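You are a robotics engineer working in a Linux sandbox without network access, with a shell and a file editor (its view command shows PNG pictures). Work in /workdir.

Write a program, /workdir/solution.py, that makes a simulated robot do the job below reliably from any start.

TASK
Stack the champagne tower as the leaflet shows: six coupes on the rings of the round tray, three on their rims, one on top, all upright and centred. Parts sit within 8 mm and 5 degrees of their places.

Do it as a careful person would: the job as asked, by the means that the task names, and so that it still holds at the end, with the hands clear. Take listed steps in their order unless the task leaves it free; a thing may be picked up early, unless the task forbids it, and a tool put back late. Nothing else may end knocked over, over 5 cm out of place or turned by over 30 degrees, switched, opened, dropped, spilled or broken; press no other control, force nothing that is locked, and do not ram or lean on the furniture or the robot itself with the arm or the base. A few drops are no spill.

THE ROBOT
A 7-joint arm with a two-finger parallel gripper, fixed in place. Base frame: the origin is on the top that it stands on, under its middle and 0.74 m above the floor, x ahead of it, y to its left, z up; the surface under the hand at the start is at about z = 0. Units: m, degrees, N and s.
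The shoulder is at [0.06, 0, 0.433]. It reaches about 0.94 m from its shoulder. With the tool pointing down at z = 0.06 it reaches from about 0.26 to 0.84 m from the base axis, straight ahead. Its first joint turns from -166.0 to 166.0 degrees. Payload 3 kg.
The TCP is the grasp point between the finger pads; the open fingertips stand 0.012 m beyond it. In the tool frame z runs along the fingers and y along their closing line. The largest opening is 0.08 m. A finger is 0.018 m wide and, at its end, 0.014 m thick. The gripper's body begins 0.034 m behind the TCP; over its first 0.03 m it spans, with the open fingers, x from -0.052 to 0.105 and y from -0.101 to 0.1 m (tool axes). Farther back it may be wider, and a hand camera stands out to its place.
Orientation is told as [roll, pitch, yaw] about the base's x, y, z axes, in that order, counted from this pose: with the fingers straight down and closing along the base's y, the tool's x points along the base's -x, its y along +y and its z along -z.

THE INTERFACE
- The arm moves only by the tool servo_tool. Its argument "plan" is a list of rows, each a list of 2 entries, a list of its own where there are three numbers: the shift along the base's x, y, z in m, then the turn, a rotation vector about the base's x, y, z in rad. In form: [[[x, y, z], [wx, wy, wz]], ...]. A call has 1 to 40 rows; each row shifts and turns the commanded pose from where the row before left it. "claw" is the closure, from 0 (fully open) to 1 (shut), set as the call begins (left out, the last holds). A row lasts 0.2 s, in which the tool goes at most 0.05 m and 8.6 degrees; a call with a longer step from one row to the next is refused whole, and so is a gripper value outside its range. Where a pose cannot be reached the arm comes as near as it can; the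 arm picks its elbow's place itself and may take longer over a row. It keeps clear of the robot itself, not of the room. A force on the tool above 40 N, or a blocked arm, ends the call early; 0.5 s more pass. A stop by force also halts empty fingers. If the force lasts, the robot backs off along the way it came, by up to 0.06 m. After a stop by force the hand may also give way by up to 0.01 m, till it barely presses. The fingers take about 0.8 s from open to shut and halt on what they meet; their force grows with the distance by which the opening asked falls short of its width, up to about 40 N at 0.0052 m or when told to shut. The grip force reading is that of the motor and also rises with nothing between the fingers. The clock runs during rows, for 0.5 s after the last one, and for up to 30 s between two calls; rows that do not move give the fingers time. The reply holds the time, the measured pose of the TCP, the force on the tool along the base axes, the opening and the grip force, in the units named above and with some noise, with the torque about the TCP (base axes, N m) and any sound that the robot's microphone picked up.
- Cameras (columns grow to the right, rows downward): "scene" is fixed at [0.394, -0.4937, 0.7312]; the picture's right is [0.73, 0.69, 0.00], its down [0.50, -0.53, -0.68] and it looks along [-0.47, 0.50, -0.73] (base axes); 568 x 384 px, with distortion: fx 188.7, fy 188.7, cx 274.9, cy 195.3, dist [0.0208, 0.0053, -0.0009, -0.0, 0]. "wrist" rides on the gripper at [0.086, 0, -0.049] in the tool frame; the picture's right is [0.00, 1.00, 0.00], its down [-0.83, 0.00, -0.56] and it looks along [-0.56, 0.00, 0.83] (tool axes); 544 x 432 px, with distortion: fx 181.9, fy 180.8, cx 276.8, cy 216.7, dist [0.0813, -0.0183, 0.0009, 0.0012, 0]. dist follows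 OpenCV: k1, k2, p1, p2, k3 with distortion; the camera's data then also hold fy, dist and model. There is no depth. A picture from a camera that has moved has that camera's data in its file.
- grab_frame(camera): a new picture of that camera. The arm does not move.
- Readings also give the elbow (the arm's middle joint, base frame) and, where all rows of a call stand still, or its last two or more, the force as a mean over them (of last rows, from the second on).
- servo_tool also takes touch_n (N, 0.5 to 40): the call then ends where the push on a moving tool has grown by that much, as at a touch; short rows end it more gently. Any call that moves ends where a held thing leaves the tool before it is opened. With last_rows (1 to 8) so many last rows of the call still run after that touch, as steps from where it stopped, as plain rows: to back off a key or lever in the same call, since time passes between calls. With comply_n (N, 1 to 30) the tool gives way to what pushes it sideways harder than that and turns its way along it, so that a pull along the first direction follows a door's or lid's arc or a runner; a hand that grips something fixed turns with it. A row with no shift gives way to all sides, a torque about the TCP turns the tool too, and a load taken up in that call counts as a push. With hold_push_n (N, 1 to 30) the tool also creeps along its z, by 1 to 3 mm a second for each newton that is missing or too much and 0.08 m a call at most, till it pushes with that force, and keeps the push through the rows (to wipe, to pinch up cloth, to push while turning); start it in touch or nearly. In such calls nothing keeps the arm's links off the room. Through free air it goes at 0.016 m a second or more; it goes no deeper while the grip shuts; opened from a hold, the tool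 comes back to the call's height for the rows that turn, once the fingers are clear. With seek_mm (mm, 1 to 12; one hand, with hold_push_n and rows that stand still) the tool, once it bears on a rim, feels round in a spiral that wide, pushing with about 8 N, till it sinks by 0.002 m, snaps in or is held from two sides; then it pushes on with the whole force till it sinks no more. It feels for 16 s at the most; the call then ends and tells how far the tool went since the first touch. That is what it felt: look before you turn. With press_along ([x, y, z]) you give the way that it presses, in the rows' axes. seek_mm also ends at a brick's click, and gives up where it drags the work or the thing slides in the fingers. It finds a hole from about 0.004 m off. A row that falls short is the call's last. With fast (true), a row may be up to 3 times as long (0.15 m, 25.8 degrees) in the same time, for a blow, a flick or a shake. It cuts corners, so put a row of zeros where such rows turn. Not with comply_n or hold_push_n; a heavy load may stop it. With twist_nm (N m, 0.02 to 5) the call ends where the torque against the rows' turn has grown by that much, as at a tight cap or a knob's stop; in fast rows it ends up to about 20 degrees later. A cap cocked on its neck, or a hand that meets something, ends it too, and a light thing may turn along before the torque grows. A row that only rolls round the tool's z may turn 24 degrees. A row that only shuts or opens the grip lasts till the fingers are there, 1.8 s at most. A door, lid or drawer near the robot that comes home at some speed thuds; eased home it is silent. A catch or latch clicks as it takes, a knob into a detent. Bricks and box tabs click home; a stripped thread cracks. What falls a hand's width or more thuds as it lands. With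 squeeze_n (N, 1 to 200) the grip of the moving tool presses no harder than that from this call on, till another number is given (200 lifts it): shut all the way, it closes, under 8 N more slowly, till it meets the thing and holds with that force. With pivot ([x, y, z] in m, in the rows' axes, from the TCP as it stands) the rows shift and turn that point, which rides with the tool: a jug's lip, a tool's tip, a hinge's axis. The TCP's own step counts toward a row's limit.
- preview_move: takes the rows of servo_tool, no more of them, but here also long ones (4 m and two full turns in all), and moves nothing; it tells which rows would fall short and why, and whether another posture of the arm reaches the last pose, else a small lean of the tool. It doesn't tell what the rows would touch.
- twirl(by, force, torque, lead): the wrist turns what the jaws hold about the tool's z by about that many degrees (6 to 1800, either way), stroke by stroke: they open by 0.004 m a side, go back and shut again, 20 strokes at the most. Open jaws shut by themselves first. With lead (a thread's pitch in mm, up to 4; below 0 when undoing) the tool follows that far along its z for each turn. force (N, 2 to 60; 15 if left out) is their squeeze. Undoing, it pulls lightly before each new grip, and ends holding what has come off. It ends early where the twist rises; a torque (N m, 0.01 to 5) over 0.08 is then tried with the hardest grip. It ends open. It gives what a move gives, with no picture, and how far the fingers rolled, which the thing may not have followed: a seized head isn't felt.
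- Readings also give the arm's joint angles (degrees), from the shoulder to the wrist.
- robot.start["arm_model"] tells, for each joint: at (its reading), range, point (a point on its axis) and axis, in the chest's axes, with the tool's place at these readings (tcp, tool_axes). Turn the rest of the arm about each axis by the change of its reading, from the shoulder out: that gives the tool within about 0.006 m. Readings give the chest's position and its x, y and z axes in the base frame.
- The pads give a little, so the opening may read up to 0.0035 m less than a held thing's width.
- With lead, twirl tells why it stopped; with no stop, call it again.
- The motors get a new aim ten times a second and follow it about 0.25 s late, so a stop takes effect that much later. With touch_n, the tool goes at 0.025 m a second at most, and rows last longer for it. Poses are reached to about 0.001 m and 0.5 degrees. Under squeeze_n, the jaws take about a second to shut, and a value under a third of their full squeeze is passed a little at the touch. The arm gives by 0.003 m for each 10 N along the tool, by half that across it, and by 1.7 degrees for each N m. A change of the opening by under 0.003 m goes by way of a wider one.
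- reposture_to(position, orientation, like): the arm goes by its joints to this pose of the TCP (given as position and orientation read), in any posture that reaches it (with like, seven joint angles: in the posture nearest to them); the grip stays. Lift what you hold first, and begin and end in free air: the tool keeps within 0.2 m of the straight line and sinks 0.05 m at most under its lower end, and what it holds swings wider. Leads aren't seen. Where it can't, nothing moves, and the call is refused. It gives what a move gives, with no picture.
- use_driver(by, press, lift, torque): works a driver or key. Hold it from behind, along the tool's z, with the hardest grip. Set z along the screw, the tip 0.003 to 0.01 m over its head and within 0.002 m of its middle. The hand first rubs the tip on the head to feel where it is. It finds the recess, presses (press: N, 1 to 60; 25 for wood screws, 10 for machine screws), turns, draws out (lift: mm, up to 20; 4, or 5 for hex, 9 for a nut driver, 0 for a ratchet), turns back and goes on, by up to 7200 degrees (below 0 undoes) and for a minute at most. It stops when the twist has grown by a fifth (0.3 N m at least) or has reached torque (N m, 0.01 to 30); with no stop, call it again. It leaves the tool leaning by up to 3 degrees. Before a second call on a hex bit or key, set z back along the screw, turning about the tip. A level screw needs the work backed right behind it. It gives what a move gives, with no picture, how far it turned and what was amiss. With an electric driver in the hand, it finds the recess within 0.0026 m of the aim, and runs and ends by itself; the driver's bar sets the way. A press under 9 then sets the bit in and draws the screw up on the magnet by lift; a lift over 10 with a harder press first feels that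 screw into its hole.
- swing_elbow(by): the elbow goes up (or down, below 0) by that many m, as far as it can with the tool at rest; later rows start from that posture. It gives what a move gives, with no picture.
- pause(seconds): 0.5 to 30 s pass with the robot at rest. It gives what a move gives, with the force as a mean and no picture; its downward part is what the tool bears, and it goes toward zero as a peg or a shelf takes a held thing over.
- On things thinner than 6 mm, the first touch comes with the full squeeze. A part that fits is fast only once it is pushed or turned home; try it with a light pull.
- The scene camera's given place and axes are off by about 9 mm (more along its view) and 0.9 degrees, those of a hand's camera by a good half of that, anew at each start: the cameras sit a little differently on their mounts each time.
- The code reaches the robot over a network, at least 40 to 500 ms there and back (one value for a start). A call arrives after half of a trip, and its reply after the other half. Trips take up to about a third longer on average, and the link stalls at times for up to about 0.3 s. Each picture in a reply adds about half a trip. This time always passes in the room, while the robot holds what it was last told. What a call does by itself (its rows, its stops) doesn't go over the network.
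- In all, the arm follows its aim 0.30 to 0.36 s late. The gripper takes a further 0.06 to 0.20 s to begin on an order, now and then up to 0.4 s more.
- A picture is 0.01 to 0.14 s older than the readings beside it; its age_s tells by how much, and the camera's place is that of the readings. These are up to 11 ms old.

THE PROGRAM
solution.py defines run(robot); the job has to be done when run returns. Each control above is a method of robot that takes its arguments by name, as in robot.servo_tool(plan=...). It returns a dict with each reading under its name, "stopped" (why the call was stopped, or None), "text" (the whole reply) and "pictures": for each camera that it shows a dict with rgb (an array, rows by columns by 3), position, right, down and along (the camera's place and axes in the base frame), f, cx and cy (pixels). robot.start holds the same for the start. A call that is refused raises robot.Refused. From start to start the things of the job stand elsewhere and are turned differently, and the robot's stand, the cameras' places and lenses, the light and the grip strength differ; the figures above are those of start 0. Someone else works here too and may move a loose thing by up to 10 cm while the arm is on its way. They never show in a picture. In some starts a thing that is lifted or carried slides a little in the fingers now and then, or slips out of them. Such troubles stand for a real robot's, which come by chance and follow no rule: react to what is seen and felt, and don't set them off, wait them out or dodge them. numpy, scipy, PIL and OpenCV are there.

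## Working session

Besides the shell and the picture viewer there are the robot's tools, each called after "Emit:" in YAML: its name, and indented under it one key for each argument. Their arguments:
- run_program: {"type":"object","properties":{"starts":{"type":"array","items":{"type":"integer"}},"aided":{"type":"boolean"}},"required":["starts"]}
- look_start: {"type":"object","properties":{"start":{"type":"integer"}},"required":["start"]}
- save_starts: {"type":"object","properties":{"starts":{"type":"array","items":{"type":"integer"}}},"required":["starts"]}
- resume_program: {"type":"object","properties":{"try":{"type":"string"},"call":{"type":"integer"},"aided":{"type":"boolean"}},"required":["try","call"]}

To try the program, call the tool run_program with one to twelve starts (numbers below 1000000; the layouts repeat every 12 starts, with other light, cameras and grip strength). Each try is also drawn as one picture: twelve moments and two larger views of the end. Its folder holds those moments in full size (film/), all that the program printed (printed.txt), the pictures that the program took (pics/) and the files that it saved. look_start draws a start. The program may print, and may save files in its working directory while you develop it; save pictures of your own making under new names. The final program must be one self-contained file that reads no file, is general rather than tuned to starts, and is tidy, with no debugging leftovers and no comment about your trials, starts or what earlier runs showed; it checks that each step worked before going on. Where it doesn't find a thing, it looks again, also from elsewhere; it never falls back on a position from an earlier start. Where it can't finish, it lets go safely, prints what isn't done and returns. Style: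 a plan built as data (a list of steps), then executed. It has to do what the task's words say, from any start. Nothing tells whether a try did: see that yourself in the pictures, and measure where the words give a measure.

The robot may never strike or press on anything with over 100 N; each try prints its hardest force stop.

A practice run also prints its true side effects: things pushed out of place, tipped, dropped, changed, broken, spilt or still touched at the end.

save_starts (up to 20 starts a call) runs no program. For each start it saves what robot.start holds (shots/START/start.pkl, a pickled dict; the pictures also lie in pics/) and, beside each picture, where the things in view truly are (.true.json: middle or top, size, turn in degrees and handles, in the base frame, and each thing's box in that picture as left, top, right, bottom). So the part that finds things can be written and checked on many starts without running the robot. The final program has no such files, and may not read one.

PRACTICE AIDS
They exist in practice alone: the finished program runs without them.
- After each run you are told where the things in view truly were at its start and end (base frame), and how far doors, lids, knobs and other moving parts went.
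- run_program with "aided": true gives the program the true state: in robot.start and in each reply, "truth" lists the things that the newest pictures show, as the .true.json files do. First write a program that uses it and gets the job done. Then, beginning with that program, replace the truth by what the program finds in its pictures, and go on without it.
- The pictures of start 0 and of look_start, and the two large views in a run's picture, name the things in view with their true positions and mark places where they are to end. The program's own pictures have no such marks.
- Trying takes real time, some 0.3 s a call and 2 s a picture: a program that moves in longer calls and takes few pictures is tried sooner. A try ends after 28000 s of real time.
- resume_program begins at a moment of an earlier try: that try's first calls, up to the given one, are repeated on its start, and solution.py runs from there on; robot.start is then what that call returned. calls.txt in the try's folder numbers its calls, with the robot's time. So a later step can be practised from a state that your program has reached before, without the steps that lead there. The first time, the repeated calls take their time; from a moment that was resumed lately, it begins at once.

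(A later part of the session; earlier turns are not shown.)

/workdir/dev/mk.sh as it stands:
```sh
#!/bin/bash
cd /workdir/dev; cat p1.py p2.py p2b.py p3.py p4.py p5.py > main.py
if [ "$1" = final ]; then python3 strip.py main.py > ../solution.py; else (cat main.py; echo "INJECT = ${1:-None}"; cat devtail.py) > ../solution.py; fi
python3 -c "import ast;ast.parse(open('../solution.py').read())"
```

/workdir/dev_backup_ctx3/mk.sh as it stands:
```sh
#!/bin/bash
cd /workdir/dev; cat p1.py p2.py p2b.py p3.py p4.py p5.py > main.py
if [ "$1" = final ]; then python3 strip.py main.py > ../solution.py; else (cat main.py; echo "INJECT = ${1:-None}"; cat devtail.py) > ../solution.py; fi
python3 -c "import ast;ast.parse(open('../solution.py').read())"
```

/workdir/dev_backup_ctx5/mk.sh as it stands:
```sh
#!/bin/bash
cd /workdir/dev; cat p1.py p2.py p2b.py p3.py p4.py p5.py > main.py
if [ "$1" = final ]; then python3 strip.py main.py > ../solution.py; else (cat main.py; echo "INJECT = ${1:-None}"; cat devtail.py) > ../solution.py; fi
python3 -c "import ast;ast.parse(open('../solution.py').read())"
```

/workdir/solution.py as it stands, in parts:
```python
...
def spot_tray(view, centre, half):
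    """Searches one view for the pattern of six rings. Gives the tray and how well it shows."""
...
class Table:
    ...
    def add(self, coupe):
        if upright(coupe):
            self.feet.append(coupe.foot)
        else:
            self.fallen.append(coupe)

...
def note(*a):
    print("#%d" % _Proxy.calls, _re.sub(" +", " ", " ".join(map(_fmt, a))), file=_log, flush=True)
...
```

```bash
cd /workdir/dev; cat p4.py p5.py; cat devtail.py strip.py
```

```text
# ---------------------------------------------------------------------------------------- moving

STILL = [[0.0, 0.0, 0.0], [0.0, 0.0, 0.0]]


def change(start, end):
    return end.position - start.position, Rotation.from_matrix(end.axes @ start.axes.T).as_rotvec()


def rows_through(poses, step):
    """Rows of even speed through the poses, with a rest wherever the way turns sharply."""
    changes = [change(a, b) for a, b in zip(poses, poses[1:])]
    legs, last = [[poses[0]]], None
    for pose, (shift, _) in zip(poses[1:], changes):
        if np.linalg.norm(shift) > 0.002:
            if last is not None and unit(shift) @ last < 0.5:
                legs.append([legs[-1][-1]])
            last = unit(shift)
        legs[-1].append(pose)
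    rows = []
    for leg in legs:
        lengths = [max(np.linalg.norm(shift) / step, np.degrees(np.linalg.norm(twist)) / 7.0, 1e-6)
                   for shift, twist in map(change, leg, leg[1:])]
        knots = np.cumsum([0.0] + lengths)
        times = np.linspace(0.0, knots[-1], int(np.ceil(knots[-1])) + 1)
        positions = interp1d(knots, [pose.position for pose in leg], axis=0)(times)
        turns = Slerp(knots, Rotation.from_matrix([pose.axes for pose in leg]))(times)
        twists = (turns[1:] * turns[:-1].inv()).as_rotvec()
        rows += np.stack([np.diff(positions, axis=0), twists], axis=1).tolist() + [STILL]
    return rows


class Arm:
    """The robot's controls, in terms of poses."""

    def __init__(self, robot):
        self.robot, self.reading = robot, robot.start
        self.aim = self.pose
        self.lens = View(robot.start["pictures"]["wrist"]).riding(self.pose)

    @property
    def pose(self):
        axes = Rotation.from_euler("xyz", self.reading["orientation"], degrees=True).as_matrix()
        return Pose(np.array(self.reading["position"], float), axes @ FINGERS_DOWN)

    @property
    def gripping(self):
        return 0.0012 < self.reading["width"] < 0.010

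    @property
    def wound_up(self):
        """Whether the upper arm or the forearm is turned far about itself."""
        joints = self.reading["joint angles"]
        return abs(joints[2]) > 50.0 or abs(joints[4]) > 90.0

    def reaches(self, poses):
        rows = [[part.tolist() for part in change(a, b)] for a, b in zip([self.aim] + poses, poses)]
        try:
            return "would fall short" not in self.robot.preview_move(plan=rows)["text"]
        except self.robot.Refused:
            return False

    def try_move(self, poses, step=0.04, **options):
        """Goes through the poses. Gives why the arm stopped on the way, or None."""
        rows = rows_through([self.aim] + poses, step)
        for first in range(0, len(rows), 40):
            self.reading = self.robot.servo_tool(plan=rows[first:first + 40], **options)
            if self.reading["stopped"] or "leant on" in self.reading["text"]:
                self.aim = self.pose
                return self.reading["stopped"] or "the arm touched something"
        shift, twist = change(self.pose, poses[-1])
        if np.linalg.norm(shift) > 0.009 or np.degrees(np.linalg.norm(twist)) > 3.0:
            self.aim = self.pose
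            return "the arm fell short"
        self.aim = poses[-1]
        return None

    def move(self, poses, step=0.04, **options):
        reason = self.try_move(poses, step, **options)
        if reason:
            raise Setback(reason)

    def trim(self, pose, within=0.0008):
        """Takes out the small error that a move leaves."""
        for _ in range(3):
            self.aim = self.pose
            if np.linalg.norm(pose.position - self.aim.position) < within:
                break
            self.move([pose], 0.004)
        self.aim = self.pose

    def raise_elbow(self):
        """Undoes the sideways drift of the elbow that moves round the base leave behind."""
        if abs(self.reading["joint angles"][2]) > 22.0:
            self.reading = self.robot.swing_elbow(by=0.3)
            self.aim = self.pose

    def reposture(self, pose):
        """Goes to a pose by the joints, into the posture with the elbow up and the forearm straight."""
        _, angle, _, roll, pitch, twist = to_polar(pose).tolist()
        self.reading = self.robot.reposture_to(position=pose.position.tolist(),
                                               orientation=[roll, pitch, wrap(twist + angle)],
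                                               like=[angle, -10.0, 0.0, 135.0, 0.0, 55.0, -twist])
        self.aim = self.pose
        note("unwind", self.reading["joint angles"], self.reading["position"], self.reading["stopped"])

    def jaws(self, closure):
        self.reading = self.robot.servo_tool(plan=[STILL] * 6, claw=closure)

    def view(self, camera="wrist"):
        return View(self.robot.grab_frame(camera=camera)["pictures"][camera])



# --------------------------------------------------------------------------------------- the job

SLID = 0.006        # a coupe that has slid farther than this is set down and gripped anew
SAG = 0.004         # one that is taken up lying sags in the fingers besides
PATIENCE = 12       # so many rounds may pass without a further coupe on its mark


class Job:
    """The steps of the job, and what is known between them."""

    def __init__(self, robot):
        self.arm, self.table = Arm(robot), Table()
        self.mount = None           # the error of the hand camera's mount
        self.transfer = None        # the move of a coupe that is under way
        self.held = None            # how that coupe hangs in the fingers
        self.fewest_open = len(SLOTS)
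        self.idle_rounds = 0

    # Looking round

    def view(self):
        view = self.arm.view()
        return view if self.mount is None else view.mounted(self.mount)

    def unwind(self):
        """Brings an arm that has wound itself up back to its plain posture, in the open air."""
        if self.arm.wound_up:
            pose = self.table.open_air()
            self.arm.try_move(self.table.route(self.arm.aim, pose))
            note("room", self.table.room(self.arm.pose), self.arm.reading["joint angles"])
            if self.table.room(self.arm.pose) > 0.06:
                with suppress(self.arm.robot.Refused):
                    self.arm.reposture(pose)

    def look_from(self, poses):
        views = []
        for pose in poses:
            self.arm.move(self.table.route(self.arm.aim, pose))
            self.arm.raise_elbow()
            views.append(self.view())
        return views

    def look_at(self, targets):
        self.unwind()
        return self.look_from(self.table.lookouts(self.arm.lens, targets, 4))

    def search_tray(self):
        """The tray's rough place, from the scene camera or else from a sweep of the hand camera."""
        tray, score = spot_tray(self.arm.view("scene"), np.array([0.3, 0.0]), 0.75)
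        for angle in (0.0, -45.0, 45.0, -90.0, 90.0):
            if score > 0.38:
                break
            view, = self.look_from([from_polar([0.3, angle, LOOKOUT_HEIGHT, 0.0, 0.0, 0.0])])
            tray, score = spot_tray(view, SHOULDER + 0.45 * heading(angle), 0.35)
        note("search", tray, score)
        if score <= 0.38:
            raise Setback("the tray is not to be seen")
        return tray

    def find_tray(self):
        """Finds the tray by its rings, from them how the hand camera sits, and the leaflet."""
        self.mount = None
        views = self.look_from(over_tray(self.search_tray()))
        tray, score = spot_tray(views[2], views[2].position, 0.3)
        tray, mount, shares = calibrate(views, tray)
        note("tray", tray, mount, shares, score)
        if np.median(shares) < 0.4:
            raise Setback("the tray's rings do not show")
        views = [view.mounted(mount) for view in views]
        leaflet = spot_leaflet(views, tray)
        note("leaflet", leaflet)
        if leaflet is None:
            raise Setback("the leaflet is not to be seen")
        self.mount, self.table.tray, self.table.leaflet = mount, tray, leaflet
        return views

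    def survey(self):
        """Finds the tray and the coupes, and looks from elsewhere as long as some are missing."""
        table = self.table
        if self.mount is not None:
            marks = [table.mark(slot) for slot in (SLOTS[:3] + SLOTS[-1:])]
            views = self.look_at(np.array(table.obstacles() + marks) + COUPE_HEIGHT * UP)
            table.update(views)
        if self.mount is None or (len(table.spare()) > len(table.feet) - 3 and not tray_stays(views, table.tray)):
            views = self.find_tray()
            table.update(views)
        for _ in range(2):
            if len(table.feet + table.fallen) < len(SLOTS):
                views += self.look_at(table.area())
                table.update(views)
        note("survey", len(table.feet), table.open_slots(), [min((1000 * (f - table.mark(s)) for f in table.feet), key=np.linalg.norm)[:2].round(1) for s in SLOTS if s not in table.open_slots()])
        if len(table.open_slots()) < self.fewest_open:
            self.fewest_open, self.idle_rounds = len(table.open_slots()), 0

    def inspect(self, slot):
        """Looks the table over again, and makes sure of every tier up to this slot's."""
        self.survey()
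        if any(tier <= slot[0] for tier, _ in self.table.open_slots()):
            raise Setback("a coupe of the tower is off its mark")

    # Moving one coupe

    def pick_pose(self, transfer):
        return holding_pose(transfer.source, transfer.grip.held, transfer.pick_axes)

    def put_pose(self):
        return holding_pose(self.transfer.target, self.held, self.transfer.put_axes)

    def in_reach(self, transfer):
        source, target, grip, _, put_axes = transfer
        pick, put = self.pick_pose(transfer), holding_pose(target, grip.held, put_axes)
        try:
            way = self.table.route(self.arm.aim, drawn_out(pick, grip, HOVER))
            carry = self.table.route(raised(pick, LIFT), raised(put, OVER_RIMS), grip.held, source.foot)
        except Setback:
            return False
        return self.arm.reaches([*way[::4], way[-1], pick, *carry[::2], *carry[-2:], put, drawn_out(put, grip, HOVER)])

    def settle_on(self, options):
        """Takes up the easiest move that is in reach; after rounds without gain it tries others."""
        options.sort(key=lambda option: option[0] + RANDOM.uniform(0.0, min(0.4 * self.idle_rounds, 2.0)))
        self.transfer = next((transfer for _, transfer in options[:40] if self.in_reach(transfer)), None)
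        if options: note("CHOOSE", *[(n, c, t.source.foot, t.target.foot, t.grip.cost, to_polar(self.pick_pose(t)), to_polar(holding_pose(t.target, t.grip.held, t.put_axes))) for n, (c, t) in enumerate(options) if t is self.transfer], len(options))
        return self.transfer is not None

    def choose_repair(self):
        """Whether there is a fallen coupe to take up, or a coupe that has to make way."""
        rescues = [option for coupe in self.table.fallen for option in self.table.rescues(coupe)]
        roomy, tight = ([(cost, transfer) for cost, transfer in rescues if cost - transfer.grip.cost < limit]
                        for limit in (ROOMY, TIGHT))
        return self.settle_on(roomy) or self.settle_on(self.table.clearings()) or self.settle_on(tight)

    def choose(self, slot):
        self.unwind()
        if not self.settle_on(self.table.transfers(slot)):
            raise Setback("no coupe for the next place is in reach")

    def approach(self, slot):
        hover = drawn_out(self.pick_pose(self.transfer), self.transfer.grip, HOVER)
        self.arm.move(self.table.route(self.arm.aim, hover), claw=AJAR)
        self.arm.raise_elbow()

    def sight(self, slot):
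        """Measures the coupe from close by, since it may have been moved meanwhile."""
        source = self.transfer.source
        coupe, shares = measure_coupe([self.view()], source, (8, 4, 2))
        note("sight", coupe, coupe.foot - source.foot, shares)
        if shares[0, 0] < 0.4:
            raise Setback("the coupe is no longer where it was")
        self.table.remove(source)
        self.transfer = self.transfer._replace(source=coupe)

    def pinch(self, slot):
        pick = self.pick_pose(self.transfer)
        before = drawn_out(pick, self.transfer.grip, 0.024)
        self.arm.move([before], 0.012)
        self.arm.trim(before)
        self.arm.move([pick], 0.005, touch_n=3.0)
        self.arm.jaws(SHUT)
        note("pinch", self.arm.pose.position - pick.position, self.arm.reading["width"], self.arm.reading["finger_force"], self.arm.reading["ft_force"])
        if not self.arm.gripping:
            raise Setback("the fingers missed the coupe")
        self.held = held_in(self.arm.pose, self.transfer.source)

    def check_hold(self):
        """Measures how the coupe hangs now; measurements that agree are averaged."""
        if not self.arm.gripping:
            raise Setback("the coupe slipped out")
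        view, pose = self.view(), self.arm.pose
        coupe, shares = measure_held(view, hanging(pose, self.held), pose)
        note("hold", coupe.foot + 0.045 * coupe.axis, "tilt", np.degrees(np.arccos(coupe.axis[2])), "slid", 1000 * (bite(held_in(pose, coupe)) - bite(self.transfer.grip.held)), "moved", 1000 * np.linalg.norm(held_in(pose, coupe).foot - self.held.foot), shares, self.arm.reading["width"])
        if shares.sum() < 0.8:
            raise Setback("the coupe does not show in the fingers")
        held = held_in(pose, coupe)
        if np.linalg.norm(held.foot - self.held.foot) < 0.003:
            held = Coupe((held.foot + self.held.foot) / 2, unit(held.axis + self.held.axis))
        self.held = held

    def check_bite(self):
        """Makes sure that the fingers still have enough of the coupe to take it higher."""
        self.check_hold()
        allowed = SLID if upright(self.transfer.source) else SLID + SAG
        if (bite(self.held) - bite(self.transfer.grip.held)).max() > allowed:
            raise Setback("the coupe slid in the fingers")

    def lift(self, slot):
        self.arm.move([raised(self.arm.aim, LIFT)], 0.01)
        self.check_bite()

    def way_over_target(self):
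        return self.table.route(self.arm.aim, raised(self.put_pose(), OVER_RIMS), self.held)

    def carry(self, slot):
        way = self.way_over_target()[:-1]
        low = [pose for pose in way if pose.position[2] < self.arm.aim.position[2] + 0.001]
        if 0 < len(low) < len(way):
            self.arm.move(low, 0.03)
            self.check_bite()
            way = way[len(low):]
        self.arm.move(way, 0.03)
        self.check_hold()

    def lower(self, slot):
        above = raised(self.put_pose(), 0.04)
        if self.arm.aim.position[2] > above.position[2] + 0.01:
            over = raised(above, self.arm.aim.position[2] - above.position[2])
            self.arm.move([over, above], 0.005, touch_n=3.0)
            self.check_hold()
            self.arm.trim(raised(self.put_pose(), 0.04))
        self.arm.move([raised(self.put_pose(), 0.012)], 0.006, touch_n=3.0)
        self.check_hold()
        self.arm.trim(raised(self.put_pose(), 0.01))

    def set_down(self, slot):
        put = self.put_pose()
        touched = self.arm.try_move([raised(put, -0.006)], 0.001, touch_n=1.6)
        note("touch", touched and touched[:60], self.arm.pose.position - put.position, self.arm.reading["ft_force"], self.arm.reading["width"])
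        if not touched or self.arm.pose.position[2] > put.position[2] + 0.006:
            self.arm.move([raised(self.arm.aim, OVER_RIMS)], 0.01)
            raise Setback("the coupe does not come to rest at the right height")

    def let_go(self, slot):
        self.arm.jaws(AJAR)
        self.held = None
        self.arm.move([drawn_out(self.arm.aim, self.transfer.grip, HOVER)], 0.01)
        self.arm.raise_elbow()

    def check_stand(self, slot):
        target, self.transfer = self.transfer.target, None
        view = self.view()
        coupe, shares = measure_coupe([view], target)
        note("stand", target.foot, coupe.foot - target.foot, shares)
        self.table.add(coupe)
        if shares[0, 0] < 0.4 or (slot and not self.table.settled(coupe.foot, slot)):
            raise Setback("the coupe is not where it should be")
        if slot and slot[0] == 0 and not tray_stays([view], self.table.tray):
            raise Setback("the tray may have been moved")

    # After a setback

    def feel_down(self):
        """Lowers the held coupe till it rests on something."""
        lowest = hanging(self.arm.aim, self.held).foot[2]
        self.arm.try_move([raised(self.arm.aim, -lowest - 0.02)], 0.001, touch_n=1.6)

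    def take_to_safety(self):
        """Brings the held coupe to just over a free spot close by, or over the place it came from."""
        spot = self.table.refuge(self.arm.aim, self.held, self.transfer.source)
        note("refuge", spot)
        if spot is None:
            self.transfer = self.transfer._replace(target=self.transfer.source, put_axes=self.transfer.pick_axes)
        else:
            self.transfer = self.transfer._replace(source=spot, target=spot, pick_axes=self.arm.aim.axes,
                                                   put_axes=self.arm.aim.axes)
        self.arm.move(self.way_over_target(), 0.02)
        with suppress(Setback):
            self.check_hold()
        self.arm.try_move([raised(self.put_pose(), 0.012)], 0.004, touch_n=3.0)

    def free_hand(self, at_once=False):
        """Sets a held coupe down and draws the fingers out."""
        if self.transfer is None:
            return
        if self.held is not None and self.arm.gripping and not at_once:
            self.take_to_safety()
        if self.held is not None and self.arm.gripping:
            self.feel_down()
        self.let_go(None)
        self.table.add(self.transfer.source)
        self.transfer = None


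MOVE_COUPE = [Job.approach, Job.sight, Job.pinch, Job.lift, Job.carry, Job.lower, Job.set_down, Job.let_go,
              Job.check_stand]


def build_plan(slots, repair):
    """The steps of a round: one repair, or else all that is left, each tier inspected before the next."""
    if repair:
        return [(step, None) for step in MOVE_COUPE]
    plan = []
    for slot, following in zip(slots, slots[1:] + [None]):
        plan += [(step, slot) for step in [Job.choose] + MOVE_COUPE]
        if following is None or following[0] != slot[0]:
            plan.append((Job.inspect, slot))
    return plan


def run(robot):
    job = Job(robot)
    while job.idle_rounds < PATIENCE:
        try:
            job.free_hand()
            job.survey()
            for step, slot in build_plan(job.table.open_slots(), job.choose_repair()):
                step(job, slot)
            if not job.table.open_slots():
                print("The tower stands.")
                return
        except (Setback, robot.Refused) as reason:
            note("SETBACK", reason, job.arm.reading["position"], job.arm.reading["width"])
            print("Setback:", str(reason)[:80])
        job.idle_rounds += 1
    for at_once in (False, True):
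        with suppress(Setback, robot.Refused):
            job.free_hand(at_once)
    missing = SLOTS if job.table.tray is None else job.table.open_slots()
    print("Not done: no coupe stands well at these places (tier, number):", missing)


# ---- development wrapper
import re as _re
_log = None
def _fmt(x):
    if isinstance(x, np.ndarray): return np.array2string(x, precision=4 if np.abs(x).max() < 2 else 1, suppress_small=True, max_line_width=300, separator=" ").replace("\n", "")
    if isinstance(x, (float, np.floating)): return "%.4g" % x
    if isinstance(x, (tuple, list)): return "(" + " ".join(map(_fmt, x)) + ")"
    return str(x)
def note(*a):
    print("#%d" % _Proxy.calls, _re.sub(" +", " ", " ".join(map(_fmt, a))), file=_log, flush=True)
class _Proxy:
    calls = 0
    def __init__(s, r): s.r = r; s.start = r.start; s.Refused = r.Refused; s.last = r.start; s.seen = []; s.fix()
    def fix(s):
        if "wrist" not in s.start.get("pictures", {}): s.start = dict(s.start, pictures=s.r.grab_frame(camera="wrist")["pictures"])
    def __getattr__(s, name):
        def call(**k):
            _Proxy.calls += 1
            out = getattr(s.r, name)(**k)
            if "position" in out: s.last = out
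            extra = [l for l in out["text"].split("\n") if l.split(":")[0] not in ("clock", "position", "orientation", "ft_force", "ft_torque", "width", "finger_force", "joint angles", "elbow", "chest position", "chest axes", "mean force", "taken", "every row is in reach") and not l.startswith("joints allow") and not (k.get("touch_n") and "changed by as much" in l)]
            extra = [l for l in extra if not l.startswith(("stops so far", "hardest"))]
            if extra: note("  TEXT", name, " | ".join(extra)[:260], s.last["position"], s.last["width"], s.last["joint angles"])
            if name == "grab_frame":
                note("  PIC", k["camera"], "t", s.last["clock"], s.last["position"], s.last["orientation"], s.last["width"], "q", [int(q) for q in s.last["joint angles"]])
                T = [t for t in out.get("truth", []) if "coupe" in t["name"]]
                if T:
                    t = min(T, key=lambda t: np.linalg.norm(np.array(t["centre"]) + [0, 0, 0.06] - s.last["position"]))
                    if np.linalg.norm(np.array(t["centre"]) + [0, 0, 0.06] - s.last["position"]) < 0.15: note("  TRUE", t["centre"], t["tilt"], t["foot_top_z"])
                for t in out.get("truth", []):
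                    key = (t["name"], np.array(t["centre"] + [t["tilt"] / 1000]))
                    if not any(n == key[0] and np.linalg.norm(c - key[1]) < 0.0025 for n, c in s.seen):
                        s.seen.append(key)
                        if ("coupe" not in t["name"] or np.linalg.norm(np.array(t["centre"]) + [0, 0, 0.045] - s.last["position"]) > 0.07) and (s.last["clock"] > 1): note("  NEW", t["name"], t["centre"], t["tilt"])
            return out
        return call
_run = run
def run(robot):
    global _log
    _log = open("log.txt", "w"); _Proxy.calls = 0
    _run(_Proxy(robot))
    _log.close()
try:
    INJECT
except NameError:
    INJECT = None
if INJECT and 100 not in INJECT:
    _lift = Job.lift
    def _lift2(self, slot):
        _lift(self, slot)
        self.lifts = getattr(self, "lifts", 0) + 1
        if slot is not None and self.lifts in INJECT:
            rng = np.random.default_rng(int(abs(self.arm.aim.position[0]) * 1e4))
            a = self.arm.aim
            up = raised(a, 0.02)
            axes = turn(np.radians(35) * heading(rng.uniform(0, 360, 8))) @ up.axes
            P = Pose(np.tile(up.position, (8, 1)), axes)
            k = np.argmin(np.maximum(self.table.crowding(P, self.table.obstacles(), self.held) + strain(P), 1.5))
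            self.arm.move([up, Pose(up.position, axes[k])], 0.01)
            note("INJECT drop")
            self.arm.jaws(0.5)
            self.arm.reading = self.arm.robot.pause(seconds=2)
            self.arm.move([raised(self.arm.aim, 0.04), raised(a, 0.06)], 0.01)
            raise Setback("injected drop")
    MOVE_COUPE[MOVE_COUPE.index(_lift)] = _lift2
if INJECT and 100 not in INJECT:
    _bite = Job.check_bite
    def _bite2(self):
        _bite(self)
        self.bites = getattr(self, "bites", 0) + 1
        if -self.bites in INJECT:
            note("INJECT slide"); raise Setback("injected slide")
    Job.check_bite = _bite2

if INJECT and 100 in INJECT:
    _carry = Job.carry
    def _carry2(self, slot):
        rng = np.random.default_rng(int(abs(self.table.tray[0]) * 1e6))
        self.drop_at = getattr(self, "drop_at", None) or rng.integers(INJECT[1], 11)
        self.carries = getattr(self, "carries", 0) + 1
        if slot is not None and self.carries in (self.drop_at, self.drop_at + INJECT[2]):
            way = self.way_over_target()[:-1]
            k = rng.choice([i for i, p in enumerate(way) if p.position[2] > way[-1].position[2] - 0.001])
            self.arm.move(way[:k + 1], 0.03)
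            note("INJECT fall", self.carries, hanging(self.arm.aim, self.held).foot)
            self.arm.try_move(way[k:k + 4], 0.01, claw=0.8)
            self.arm.reading = self.arm.robot.pause(seconds=2)
            self.arm.jaws(SHUT)
            raise Setback("injected fall")
        _carry(self, slot)
    MOVE_COUPE[MOVE_COUPE.index(_carry)] = _carry2
try:
    SEED
    _init = Job.__init__
    def _init2(self, robot):
        _init(self, robot); T = self.table
        T.ever_seen, T.tray, self.mount, T.leaflet = list(np.array(SEED[0])), np.array(SEED[1]), np.array(SEED[2]), tuple(np.array(SEED[3]))
        T.feet = [T.mark(s) for s in SLOTS[:7]]
    Job.__init__ = _init2
except NameError:
    pass
import re,sys
t=open(sys.argv[1]).read()
t="".join(l for l in t.splitlines(True) if not re.match(r'\s*(if options: )?note\(',l))
t=re.sub(r'\n{4,}','\n\n\n',t)
t=re.sub(r'([^\n])\n\n(def |class |# ---)',r'\1\n\n\n\2',t)
sys.stdout.write(t.rstrip()+"\n")
```

```bash
cd /workdir/dev; cp -r /workdir/dev /workdir/dev_backup_ctx6; ./mk.sh final; cd ..; wc solution.py; awk 'length>120{print FILENAME": "FNR": "length}' solution.py; grep -n "note\|open(\|pickle\|truth" solution.py; python3 - <<'E'
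import ast,re
t=open('/workdir/solution.py').read()
tree=ast.parse(t)
names=set()
for n in ast.walk(tree):
    if isinstance(n,(ast.FunctionDef,ast.ClassDef)): names.add(n.name)
for n in tree.body:
    if isinstance(n,ast.Assign):
        for x in ast.walk(n.targets[0]):
            if isinstance(x,ast.Name): names.add(x.id)
    if isinstance(n,(ast.Import,ast.ImportFrom)):
        for a in n.names: names.add(a.asname or a.name)
print([n for n in names if len(re.findall(r'\b'+n+r'\b',t))<2])
# unused locals
for f in ast.walk(tree):
    if isinstance(f,ast.FunctionDef):
        st={x.id for x in ast.walk(f) if isinstance(x,ast.Name) and isinstance(x.ctx,ast.Store)}
        ld={x.id for x in ast.walk(f) if isinstance(x,ast.Name) and isinstance(x.ctx,ast.Load)}
        if st-ld-{'_'}: print(f.name, st-ld)
E
```

```text
 1316  7184 62238 solution.py
['run']
find_tray {'score'}
```

```bash
cd /workdir/dev; python3 - <<'E'
t=open('p5.py').read()
t=t.replace("tray, score = spot_tray(views[2], views[2].position, 0.3)","tray, _ = spot_tray(views[2], views[2].position, 0.3)").replace('note("tray", tray, mount, shares, score)','note("tray", tray, mount, shares)')
open('p5.py','w').write(t)
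E
./mk.sh final; python3 -c "
import sys; sys.path.insert(0,'/workdir'); import solution; print('ok')"; cp ../solution.py ../final_v1.py
```

```text
ok
```

Emit:
run_program:
  starts: [200,201,202,203,204,205,206,207,208,209,210,211]

```text
start 200: the program ran to its end; ended at 504 s after 301 calls; force stops 0; side effects: none; picture: runs/027_start200/film.png
truly, at the start (base frame, m): tower tray middle [0.534, 0.117, 0.008], turned -129.0 degrees; champagne coupe middle [0.584, 0.393, 0.045], turned -131.0 degrees; champagne coupe middle [0.725, 0.257, 0.045], turned -128.0 degrees; champagne coupe middle [0.788, 0.18, 0.045], turned -135.0 degrees; champagne coupe middle [0.705, 0.454, 0.045], turned -137.0 degrees; champagne coupe middle [0.877, 0.245, 0.045], turned -148.0 degrees; champagne coupe middle [0.288, 0.036, 0.045], turned -139.0 degrees; champagne coupe middle [0.366, -0.048, 0.045], turned -134.0 degrees; champagne coupe middle [0.456, -0.119, 0.045], turned -137.0 degrees; champagne coupe middle [0.254, -0.098, 0.045], turned -144.0 degrees; champagne coupe middle [0.362, -0.197, 0.045], turned -158.0 degrees
truly, at the end (base frame, m): tower tray middle [0.534, 0.117, 0.008], turned -129.0 degrees; champagne coupe middle [0.459, 0.179, 0.05], turned -144.0 degrees; champagne coupe middle [0.543, 0.166, 0.05], turned 166.0 degrees; champagne coupe middle [0.572, 0.084, 0.05], turned -71.0 degrees; champagne coupe middle [0.626, 0.152, 0.05], turned 136.0 degrees; champagne coupe middle [0.535, 0.115, 0.23], turned 99.0 degrees; champagne coupe middle [0.526, 0.068, 0.14], turned -170.0 degrees; champagne coupe middle [0.518, 0.02, 0.05], turned 174.0 degrees; champagne coupe middle [0.488, 0.099, 0.05], turned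 -140.0 degrees; champagne coupe middle [0.581, 0.133, 0.14], turned -71.0 degrees; champagne coupe middle [0.494, 0.148, 0.14], turned -79.0 degrees
Setback: the coupe slid in the fingers
The tower stands.

start 201: the program ran to its end; ended at 562 s after 356 calls; force stops 0; side effects: none; picture: runs/027_start201/film.png
truly, at the start (base frame, m): tower tray middle [0.457, -0.305, 0.008], turned 179.0 degrees; champagne coupe middle [0.667, -0.207, 0.045], turned -175.0 degrees; champagne coupe middle [0.68, -0.32, 0.045], turned 170.0 degrees; champagne coupe middle [0.692, -0.426, 0.045], turned 179.0 degrees; champagne coupe middle [0.819, -0.203, 0.045], turned -172.0 degrees; champagne coupe middle [0.824, -0.403, 0.045], turned -169.0 degrees; champagne coupe middle [0.236, -0.217, 0.045], turned 175.0 degrees; champagne coupe middle [0.233, -0.329, 0.045], turned 180.0 degrees; champagne coupe middle [0.239, -0.429, 0.045], turned -180.0 degrees; champagne coupe middle [0.09, -0.253, 0.045], turned 155.0 degrees; champagne coupe middle [0.12, -0.381, 0.045], turned -148.0 degrees
truly, at the end (base frame, m): tower tray middle [0.456, -0.305, 0.008], turned 179.0 degrees; champagne coupe middle [0.457, -0.207, 0.05], turned 179.0 degrees; champagne coupe middle [0.499, -0.279, 0.05], turned 134.0 degrees; champagne coupe middle [0.454, -0.353, 0.05], turned -177.0 degrees; champagne coupe middle [0.54, -0.354, 0.05], turned 61.0 degrees; champagne coupe middle [0.458, -0.304, 0.23], turned 61.0 degrees; champagne coupe middle [0.455, -0.255, 0.14], turned 135.0 degrees; champagne coupe middle [0.37, -0.353, 0.05], turned 141.0 degrees; champagne coupe middle [0.414, -0.279, 0.05], turned -158.0 degrees; champagne coupe middle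 [0.5, -0.331, 0.14], turned -137.0 degrees; champagne coupe middle [0.412, -0.328, 0.14], turned -146.0 degrees; leaflet middle [0.46, -0.582, 0.133], turned 180.0 degrees
Setback: the coupe slid in the fingers
Setback: the coupe does not come to rest at the right height
The tower stands.

start 202: the program ran to its end; ended at 480 s after 284 calls; force stops 0; side effects: none; picture: runs/027_start202/film.png
truly, at the start (base frame, m): tower tray middle [0.454, -0.308, 0.008], turned 177.0 degrees; champagne coupe middle [0.68, -0.153, 0.045], turned 162.0 degrees; champagne coupe middle [0.691, -0.318, 0.045], turned -173.0 degrees; champagne coupe middle [0.679, -0.426, 0.045], turned 177.0 degrees; champagne coupe middle [0.831, -0.244, 0.045], turned 169.0 degrees; champagne coupe middle [0.801, -0.361, 0.045], turned 172.0 degrees; champagne coupe middle [0.209, -0.157, 0.045], turned 177.0 degrees; champagne coupe middle [0.236, -0.329, 0.045], turned -171.0 degrees; champagne coupe middle [0.235, -0.43, 0.045], turned 180.0 degrees; champagne coupe middle [0.102, -0.254, 0.045], turned 167.0 degrees; champagne coupe middle [0.091, -0.427, 0.045], turned 165.0 degrees
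truly, at the end (base frame, m): tower tray middle [0.454, -0.308, 0.008], turned 177.0 degrees; champagne coupe middle [0.459, -0.21, 0.05], turned 147.0 degrees; champagne coupe middle [0.498, -0.286, 0.05], turned 158.0 degrees; champagne coupe middle [0.451, -0.358, 0.05], turned -124.0 degrees; champagne coupe middle [0.537, -0.363, 0.05], turned 57.0 degrees; champagne coupe middle [0.496, -0.335, 0.14], turned 55.0 degrees; champagne coupe middle [0.454, -0.309, 0.23], turned 142.0 degrees; champagne coupe middle [0.414, -0.28, 0.05], turned -126.0 degrees; champagne coupe middle [0.365, -0.351, 0.05], turned 141.0 degrees; champagne coupe middle [0.408, -0.331, 0.14], turned 117.0 degrees; champagne coupe middle [0.457, -0.258, 0.14], turned -135.0 degrees; leaflet middle [0.46, -0.582, 0.133], turned 180.0 degrees
The tower stands.

start 203: the program ran to its end; ended at 641 s after 394 calls; force stops 0; side effects: none; picture: runs/027_start203/film.png
truly, at the start (base frame, m): tower tray middle [0.307, -0.057, 0.008], turned -91.0 degrees; champagne coupe middle [0.21, 0.18, 0.045], turned -90.0 degrees; champagne coupe middle [0.312, 0.159, 0.045], turned -100.0 degrees; champagne coupe middle [0.423, 0.157, 0.045], turned -81.0 degrees; champagne coupe middle [0.248, 0.3, 0.045], turned -71.0 degrees; champagne coupe middle [0.466, 0.309, 0.045], turned -100.0 degrees; champagne coupe middle [0.201, -0.27, 0.045], turned -99.0 degrees; champagne coupe middle [0.32, -0.265, 0.045], turned -90.0 degrees; champagne coupe middle [0.426, -0.271, 0.045], turned -85.0 degrees; champagne coupe middle [0.266, -0.375, 0.045], turned -90.0 degrees; champagne coupe middle [0.404, -0.385, 0.045], turned -96.0 degrees; leaflet middle [0.582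, -0.04, 0.133], turned -90.0 degrees
truly, at the end (base frame, m): tower tray middle [0.307, -0.057, 0.008], turned -91.0 degrees; champagne coupe middle [0.255, -0.056, 0.14], turned -146.0 degrees; champagne coupe middle [0.359, 0.029, 0.05], turned -107.0 degrees; champagne coupe middle [0.283, -0.014, 0.05], turned -33.0 degrees; champagne coupe middle [0.333, -0.013, 0.14], turned -94.0 degrees; champagne coupe middle [0.305, -0.056, 0.23], turned -72.0 degrees; champagne coupe middle [0.206, -0.056, 0.05], turned 33.0 degrees; champagne coupe middle [0.28, -0.099, 0.05], turned -134.0 degrees; champagne coupe middle [0.357, -0.055, 0.05], turned -133.0 degrees; champagne coupe middle [0.33, -0.098, 0.14], turned -86.0 degrees; champagne coupe middle [0.354, -0.14, 0.05], turned -111.0 degrees; leaflet middle [0.582, -0.04, 0.133], turned -90.0 degrees
Setback: the coupe is no longer where it was
Setback: the coupe slid in the fingers
Setback: the coupe slid in the fingers
Setback: the coupe is not where it should be
Setback: the coupe slid in the fingers
The tower stands.

start 204: the program ran to its end; ended at 464 s after 267 calls; force stops 0; side effects: none; picture: runs/027_start204/film.png
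truly, at the start (base frame, m): tower tray middle [0.299, -0.039, 0.008], turned -84.0 degrees; champagne coupe middle [0.226, 0.185, 0.045], turned -90.0 degrees; champagne coupe middle [0.326, 0.196, 0.045], turned -96.0 degrees; champagne coupe middle [0.43, 0.185, 0.045], turned -90.0 degrees; champagne coupe middle [0.25, 0.311, 0.045], turned -105.0 degrees; champagne coupe middle [0.406, 0.309, 0.045], turned -96.0 degrees; champagne coupe middle [0.155, -0.277, 0.045], turned -89.0 degrees; champagne coupe middle [0.279, -0.27, 0.045], turned -80.0 degrees; champagne coupe middle [0.43, -0.265, 0.045], turned -90.0 degrees; champagne coupe middle [0.226, -0.374, 0.045], turned -90.0 degrees; champagne coupe middle [0.43, -0.372, 0.045], turned -86.0 degrees; gold-rimmed flute middle [0.315, -0.555, 0.072], turned -90.0 degrees; gin miniature middle [0.415, -0.565, 0.051], turned -90.0 degrees; lemon spiral middle [0.21, -0.592, 0.013], turned 0.0 degrees; gold-rimmed flute middle [0.315, -0.655, 0.072], turned -90.0 degrees; garnish dish middle [0.21, -0.62, 0.005], turned -90.0 degrees
truly, at the end (base frame, m): tower tray middle [0.299, -0.039, 0.008], turned -84.0 degrees; champagne coupe middle [0.248, -0.046, 0.14], turned -125.0 degrees; champagne coupe middle [0.339, 0.05, 0.05], turned -87.0 degrees; champagne coupe middle [0.269, 0.0, 0.05], turned -37.0 degrees; champagne coupe middle [0.32, 0.006, 0.14], turned -98.0 degrees; champagne coupe middle [0.299, -0.04, 0.23], turned -66.0 degrees; champagne coupe middle [0.279, -0.085, 0.05], turned 9.0 degrees; champagne coupe middle [0.2, -0.045, 0.05], turned -109.0 degrees; champagne coupe middle [0.348, -0.034, 0.05], turned 14.0 degrees; champagne coupe middle [0.328, -0.08, 0.14], turned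 -81.0 degrees; champagne coupe middle [0.357, -0.119, 0.05], turned -69.0 degrees; leaflet middle [0.582, -0.04, 0.133], turned -90.0 degrees
The tower stands.

start 205: the program ran to its end; ended at 442 s after 282 calls; force stops 0; side effects: none; picture: runs/027_start205/film.png
truly, at the start (base frame, m): tower tray middle [0.476, -0.311, 0.008], turned -180.0 degrees; champagne coupe middle [0.555, -0.096, 0.045], turned -157.0 degrees; champagne coupe middle [0.686, -0.31, 0.045], turned -174.0 degrees; champagne coupe middle [0.686, -0.416, 0.045], turned -178.0 degrees; champagne coupe middle [0.749, -0.207, 0.045], turned 173.0 degrees; champagne coupe middle [0.819, -0.422, 0.045], turned -167.0 degrees; champagne coupe middle [0.233, -0.161, 0.045], turned 162.0 degrees; champagne coupe middle [0.229, -0.305, 0.045], turned -170.0 degrees; champagne coupe middle [0.234, -0.426, 0.045], turned -177.0 degrees; champagne coupe middle [0.092, -0.261, 0.045], turned 148.0 degrees; champagne coupe middle [0.082, -0.391, 0.045], turned -169.0 degrees
truly, at the end (base frame, m): tower tray middle [0.476, -0.311, 0.008], turned -180.0 degrees; champagne coupe middle [0.476, -0.213, 0.05], turned -174.0 degrees; champagne coupe middle [0.52, -0.336, 0.14], turned 94.0 degrees; champagne coupe middle [0.476, -0.36, 0.05], turned 158.0 degrees; champagne coupe middle [0.476, -0.311, 0.23], turned 73.0 degrees; champagne coupe middle [0.433, -0.336, 0.14], turned 142.0 degrees; champagne coupe middle [0.391, -0.36, 0.05], turned 152.0 degrees; champagne coupe middle [0.435, -0.287, 0.05], turned -162.0 degrees; champagne coupe middle [0.478, -0.262, 0.14], turned -131.0 degrees; champagne coupe middle [0.562, -0.361, 0.05], turned -139.0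 degrees; leaflet middle [0.46, -0.582, 0.133], turned 180.0 degrees
Setback: the coupe is no longer where it was
The tower stands.

start 206: the program ran to its end; ended at 442 s after 271 calls; force stops 0; side effects: none; picture: runs/027_start206/film.png
truly, at the start (base frame, m): tower tray middle [0.463, -0.306, 0.008], turned -175.0 degrees; champagne coupe middle [0.698, -0.154, 0.045], turned 170.0 degrees; champagne coupe middle [0.683, -0.315, 0.045], turned 174.0 degrees; champagne coupe middle [0.691, -0.42, 0.045], turned 177.0 degrees; champagne coupe middle [0.828, -0.201, 0.045], turned 161.0 degrees; champagne coupe middle [0.81, -0.325, 0.045], turned -159.0 degrees; champagne coupe middle [0.231, -0.194, 0.045], turned 178.0 degrees; champagne coupe middle [0.229, -0.304, 0.045], turned -169.0 degrees; champagne coupe middle [0.235, -0.43, 0.045], turned 180.0 degrees; champagne coupe middle [0.109, -0.273, 0.045], turned 177.0 degrees; champagne coupe middle [0.107, -0.446, 0.045], turned 157.0 degrees; leaflet middle [0.46, -0.582, 0.133], turned 180.0 degrees
truly, at the end (base frame, m): tower tray middle [0.463, -0.306, 0.008], turned -175.0 degrees; champagne coupe middle [0.455, -0.208, 0.05], turned 163.0 degrees; champagne coupe middle [0.418, -0.286, 0.05], turned -164.0 degrees; champagne coupe middle [0.503, -0.278, 0.05], turned 110.0 degrees; champagne coupe middle [0.551, -0.349, 0.05], turned 71.0 degrees; champagne coupe middle [0.507, -0.328, 0.14], turned 87.0 degrees; champagne coupe middle [0.459, -0.256, 0.14], turned 149.0 degrees; champagne coupe middle [0.467, -0.354, 0.05], turned 176.0 degrees; champagne coupe middle [0.382, -0.362, 0.05], turned -179.0 degrees; champagne coupe middle [0.462, -0.306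, 0.23], turned -84.0 degrees; champagne coupe middle [0.42, -0.334, 0.14], turned 152.0 degrees; leaflet middle [0.46, -0.582, 0.133], turned 180.0 degrees
The tower stands.

start 207: the program ran to its end; ended at 412 s after 259 calls; force stops 0; side effects: none; picture: runs/027_start207/film.png
truly, at the start (base frame, m): tower tray middle [0.547, 0.103, 0.008], turned -137.0 degrees; champagne coupe middle [0.628, 0.324, 0.045], turned -125.0 degrees; champagne coupe middle [0.711, 0.258, 0.045], turned -135.0 degrees; champagne coupe middle [0.78, 0.193, 0.045], turned -137.0 degrees; champagne coupe middle [0.709, 0.426, 0.045], turned -102.0 degrees; champagne coupe middle [0.835, 0.33, 0.045], turned -113.0 degrees; champagne coupe middle [0.257, 0.048, 0.045], turned -106.0 degrees; champagne coupe middle [0.387, -0.049, 0.045], turned -145.0 degrees; champagne coupe middle [0.461, -0.117, 0.045], turned -135.0 degrees; champagne coupe middle [0.255, -0.116, 0.045], turned -127.0 degrees; champagne coupe middle [0.379, -0.234, 0.045], turned -123.0 degrees; leaflet middle [0.737, -0.086, 0.133], turned -135.0 degrees
truly, at the end (base frame, m): tower tray middle [0.547, 0.103, 0.008], turned -137.0 degrees; champagne coupe middle [0.48, 0.174, 0.05], turned -133.0 degrees; champagne coupe middle [0.561, 0.15, 0.05], turned 179.0 degrees; champagne coupe middle [0.581, 0.066, 0.05], turned -92.0 degrees; champagne coupe middle [0.643, 0.125, 0.05], turned 167.0 degrees; champagne coupe middle [0.595, 0.114, 0.14], turned 94.0 degrees; champagne coupe middle [0.547, 0.102, 0.23], turned -116.0 degrees; champagne coupe middle [0.499, 0.09, 0.05], turned -84.0 degrees; champagne coupe middle [0.519, 0.007, 0.05], turned -148.0 degrees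; champagne coupe middle [0.533, 0.055, 0.14], turned -127.0 degrees; champagne coupe middle [0.513, 0.139, 0.14], turned -62.0 degrees; leaflet middle [0.737, -0.086, 0.133], turned -135.0 degrees
The tower stands.

start 208: the program ran to its end; ended at 519 s after 313 calls; force stops 0; side effects: none; picture: runs/027_start208/film.png
truly, at the start (base frame, m): tower tray middle [0.552, 0.108, 0.008], turned -137.0 degrees; champagne coupe middle [0.636, 0.337, 0.045], turned -138.0 degrees; champagne coupe middle [0.723, 0.26, 0.045], turned -131.0 degrees; champagne coupe middle [0.787, 0.185, 0.045], turned -134.0 degrees; champagne coupe middle [0.71, 0.447, 0.045], turned -145.0 degrees; champagne coupe middle [0.823, 0.376, 0.045], turned -132.0 degrees; champagne coupe middle [0.27, 0.031, 0.045], turned -134.0 degrees; champagne coupe middle [0.364, -0.035, 0.045], turned -132.0 degrees; champagne coupe middle [0.453, -0.116, 0.045], turned -152.0 degrees; champagne coupe middle [0.275, -0.112, 0.045], turned -123.0 degrees; champagne coupe middle [0.383, -0.228, 0.045], turned -114.0 degrees; gin miniature middle [0.247, -0.339, 0.051], turned -135.0 degrees; leaflet middle [0.737, -0.086, 0.133], turned -135.0 degrees; gold-rimmed flute middle [0.184, -0.262, 0.072], turned -135.0 degrees; champagne piccolo middle [0.184, -0.403, 0.095], turned -135.0 degrees
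truly, at the end (base frame, m): tower tray middle [0.551, 0.108, 0.008], turned -137.0 degrees; champagne coupe middle [0.485, 0.18, 0.05], turned -148.0 degrees; champagne coupe middle [0.567, 0.155, 0.05], turned -176.0 degrees; champagne coupe middle [0.585, 0.072, 0.05], turned -151.0 degrees; champagne coupe middle [0.648, 0.13, 0.05], turned 117.0 degrees; champagne coupe middle [0.551, 0.108, 0.23], turned 90.0 degrees; champagne coupe middle [0.6, 0.118, 0.14], turned -114.0 degrees; champagne coupe middle [0.504, 0.097, 0.05], turned -65.0 degrees; champagne coupe middle [0.523, 0.013, 0.05], turned 174.0 degrees; champagne coupe middle [0.537, 0.06, 0.14], turned -120.0 degrees; champagne coupe middle [0.517, 0.144, 0.14], turned -45.0 degrees; leaflet middle [0.737, -0.086, 0.133], turned -135.0 degrees
Setback: the coupe slid in the fingers
Setback: the coupe slid in the fingers
The tower stands.

start 209: the program ran to its end; ended at 435 s after 280 calls; force stops 0; side effects: none; picture: runs/027_start209/film.png
truly, at the start (base frame, m): tower tray middle [0.467, -0.295, 0.008], turned -179.0 degrees; champagne coupe middle [0.679, -0.188, 0.045], turned -175.0 degrees; champagne coupe middle [0.687, -0.332, 0.045], turned 177.0 degrees; champagne coupe middle [0.685, -0.43, 0.045], turned 180.0 degrees; champagne coupe middle [0.806, -0.218, 0.045], turned -146.0 degrees; champagne coupe middle [0.803, -0.389, 0.045], turned -175.0 degrees; champagne coupe middle [0.215, -0.145, 0.045], turned 164.0 degrees; champagne coupe middle [0.245, -0.326, 0.045], turned 161.0 degrees; champagne coupe middle [0.235, -0.43, 0.045], turned 180.0 degrees; champagne coupe middle [0.112, -0.263, 0.045], turned -175.0 degrees; champagne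 coupe middle [0.096, -0.371, 0.045], turned 174.0 degrees; gin miniature middle [-0.065, -0.415, 0.051], turned 180.0 degrees; gold-rimmed flute middle [-0.055, -0.315, 0.072], turned -180.0 degrees; champagne piccolo middle [-0.155, -0.415, 0.095], turned 180.0 degrees; leaflet middle [0.46, -0.582, 0.133], turned 180.0 degrees; garnish dish middle [-0.12, -0.21, 0.005], turned -180.0 degrees
truly, at the end (base frame, m): tower tray middle [0.467, -0.295, 0.008], turned -179.0 degrees; champagne coupe middle [0.464, -0.197, 0.05], turned 177.0 degrees; champagne coupe middle [0.508, -0.269, 0.05], turned 102.0 degrees; champagne coupe middle [0.467, -0.345, 0.05], turned -82.0 degrees; champagne coupe middle [0.553, -0.342, 0.05], turned 131.0 degrees; champagne coupe middle [0.51, -0.319, 0.14], turned 50.0 degrees; champagne coupe middle [0.465, -0.296, 0.23], turned 178.0 degrees; champagne coupe middle [0.381, -0.346, 0.05], turned 145.0 degrees; champagne coupe middle [0.423, -0.272, 0.05], turned -151.0 degrees; champagne coupe middle [0.424, -0.323, 0.14], turned 117.0 degrees; champagne coupe middle [0.466, -0.245, 0.14], turned -102.0 degrees; leaflet middle [0.46, -0.582, 0.133], turned 180.0 degrees
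The tower stands.

start 210: the program ran to its end; ended at 418 s after 268 calls; force stops 0; side effects: none; picture: runs/027_start210/film.png
truly, at the start (base frame, m): tower tray middle [0.458, -0.308, 0.008], turned -178.0 degrees; champagne coupe middle [0.686, -0.183, 0.045], turned -171.0 degrees; champagne coupe middle [0.681, -0.324, 0.045], turned -166.0 degrees; champagne coupe middle [0.677, -0.428, 0.045], turned -177.0 degrees; champagne coupe middle [0.829, -0.2, 0.045], turned 162.0 degrees; champagne coupe middle [0.846, -0.326, 0.045], turned 171.0 degrees; champagne coupe middle [0.227, -0.221, 0.045], turned 177.0 degrees; champagne coupe middle [0.246, -0.329, 0.045], turned 179.0 degrees; champagne coupe middle [0.245, -0.429, 0.045], turned -179.0 degrees; champagne coupe middle [0.1, -0.261, 0.045], turned -168.0 degrees; champagne coupe middle [0.094, -0.384, 0.045], turned -164.0 degrees
truly, at the end (base frame, m): tower tray middle [0.458, -0.308, 0.008], turned -178.0 degrees; champagne coupe middle [0.455, -0.21, 0.05], turned -179.0 degrees; champagne coupe middle [0.458, -0.359, 0.05], turned 106.0 degrees; champagne coupe middle [0.545, -0.355, 0.05], turned 65.0 degrees; champagne coupe middle [0.457, -0.307, 0.23], turned 40.0 degrees; champagne coupe middle [0.456, -0.258, 0.14], turned -150.0 degrees; champagne coupe middle [0.373, -0.36, 0.05], turned 161.0 degrees; champagne coupe middle [0.413, -0.285, 0.05], turned -144.0 degrees; champagne coupe middle [0.502, -0.331, 0.14], turned -116.0 degrees; champagne coupe middle [0.414, -0.334, 0.14], turned -156.0 degrees; leaflet middle [0.46, -0.582, 0.133], turned 180.0 degrees
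The tower stands.

start 211: the program ran to its end; ended at 449 s after 285 calls; force stops 0; side effects: none; picture: runs/027_start211/film.png
truly, at the start (base frame, m): tower tray middle [0.288, -0.043, 0.008], turned -94.0 degrees; champagne coupe middle [0.223, 0.185, 0.045], turned -86.0 degrees; champagne coupe middle [0.324, 0.192, 0.045], turned -86.0 degrees; champagne coupe middle [0.421, 0.189, 0.045], turned -92.0 degrees; champagne coupe middle [0.252, 0.334, 0.045], turned -93.0 degrees; champagne coupe middle [0.423, 0.302, 0.045], turned -110.0 degrees; champagne coupe middle [0.185, -0.269, 0.045], turned -85.0 degrees; champagne coupe middle [0.316, -0.272, 0.045], turned -98.0 degrees; champagne coupe middle [0.423, -0.274, 0.045], turned -87.0 degrees; champagne coupe middle [0.208, -0.411, 0.045], turned -92.0 degrees; champagne coupe middle [0.429, -0.382, 0.045], turned -105.0 degrees; gold-rimmed flute middle [0.315, -0.555, 0.072], turned -90.0 degrees; gin miniature middle [0.415, -0.565, 0.051], turned -90.0 degrees; gold-rimmed flute middle [0.315, -0.655, 0.072], turned -90.0 degrees; champagne piccolo middle [0.415, -0.655, 0.095], turned -90.0 degrees; lemon spiral middle [0.21, -0.592, 0.013], turned 0.0 degrees
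truly, at the end (base frame, m): tower tray middle [0.288, -0.043, 0.008], turned -94.0 degrees; champagne coupe middle [0.238, -0.04, 0.14], turned -130.0 degrees; champagne coupe middle [0.337, -0.046, 0.05], turned -111.0 degrees; champagne coupe middle [0.265, 0.0, 0.05], turned -39.0 degrees; champagne coupe middle [0.287, -0.043, 0.23], turned -106.0 degrees; champagne coupe middle [0.315, -0.003, 0.14], turned -82.0 degrees; champagne coupe middle [0.189, -0.036, 0.05], turned -117.0 degrees; champagne coupe middle [0.26, -0.084, 0.05], turned 17.0 degrees; champagne coupe middle [0.342, 0.038, 0.05], turned -79.0 degrees; champagne coupe middle [0.311, -0.088, 0.14], turned 42.0 degrees; champagne coupe middle [0.332, -0.131, 0.05], turned -22.0 degrees; leaflet middle [0.582, -0.04, 0.133], turned -90.0 degrees
The tower stands.
```

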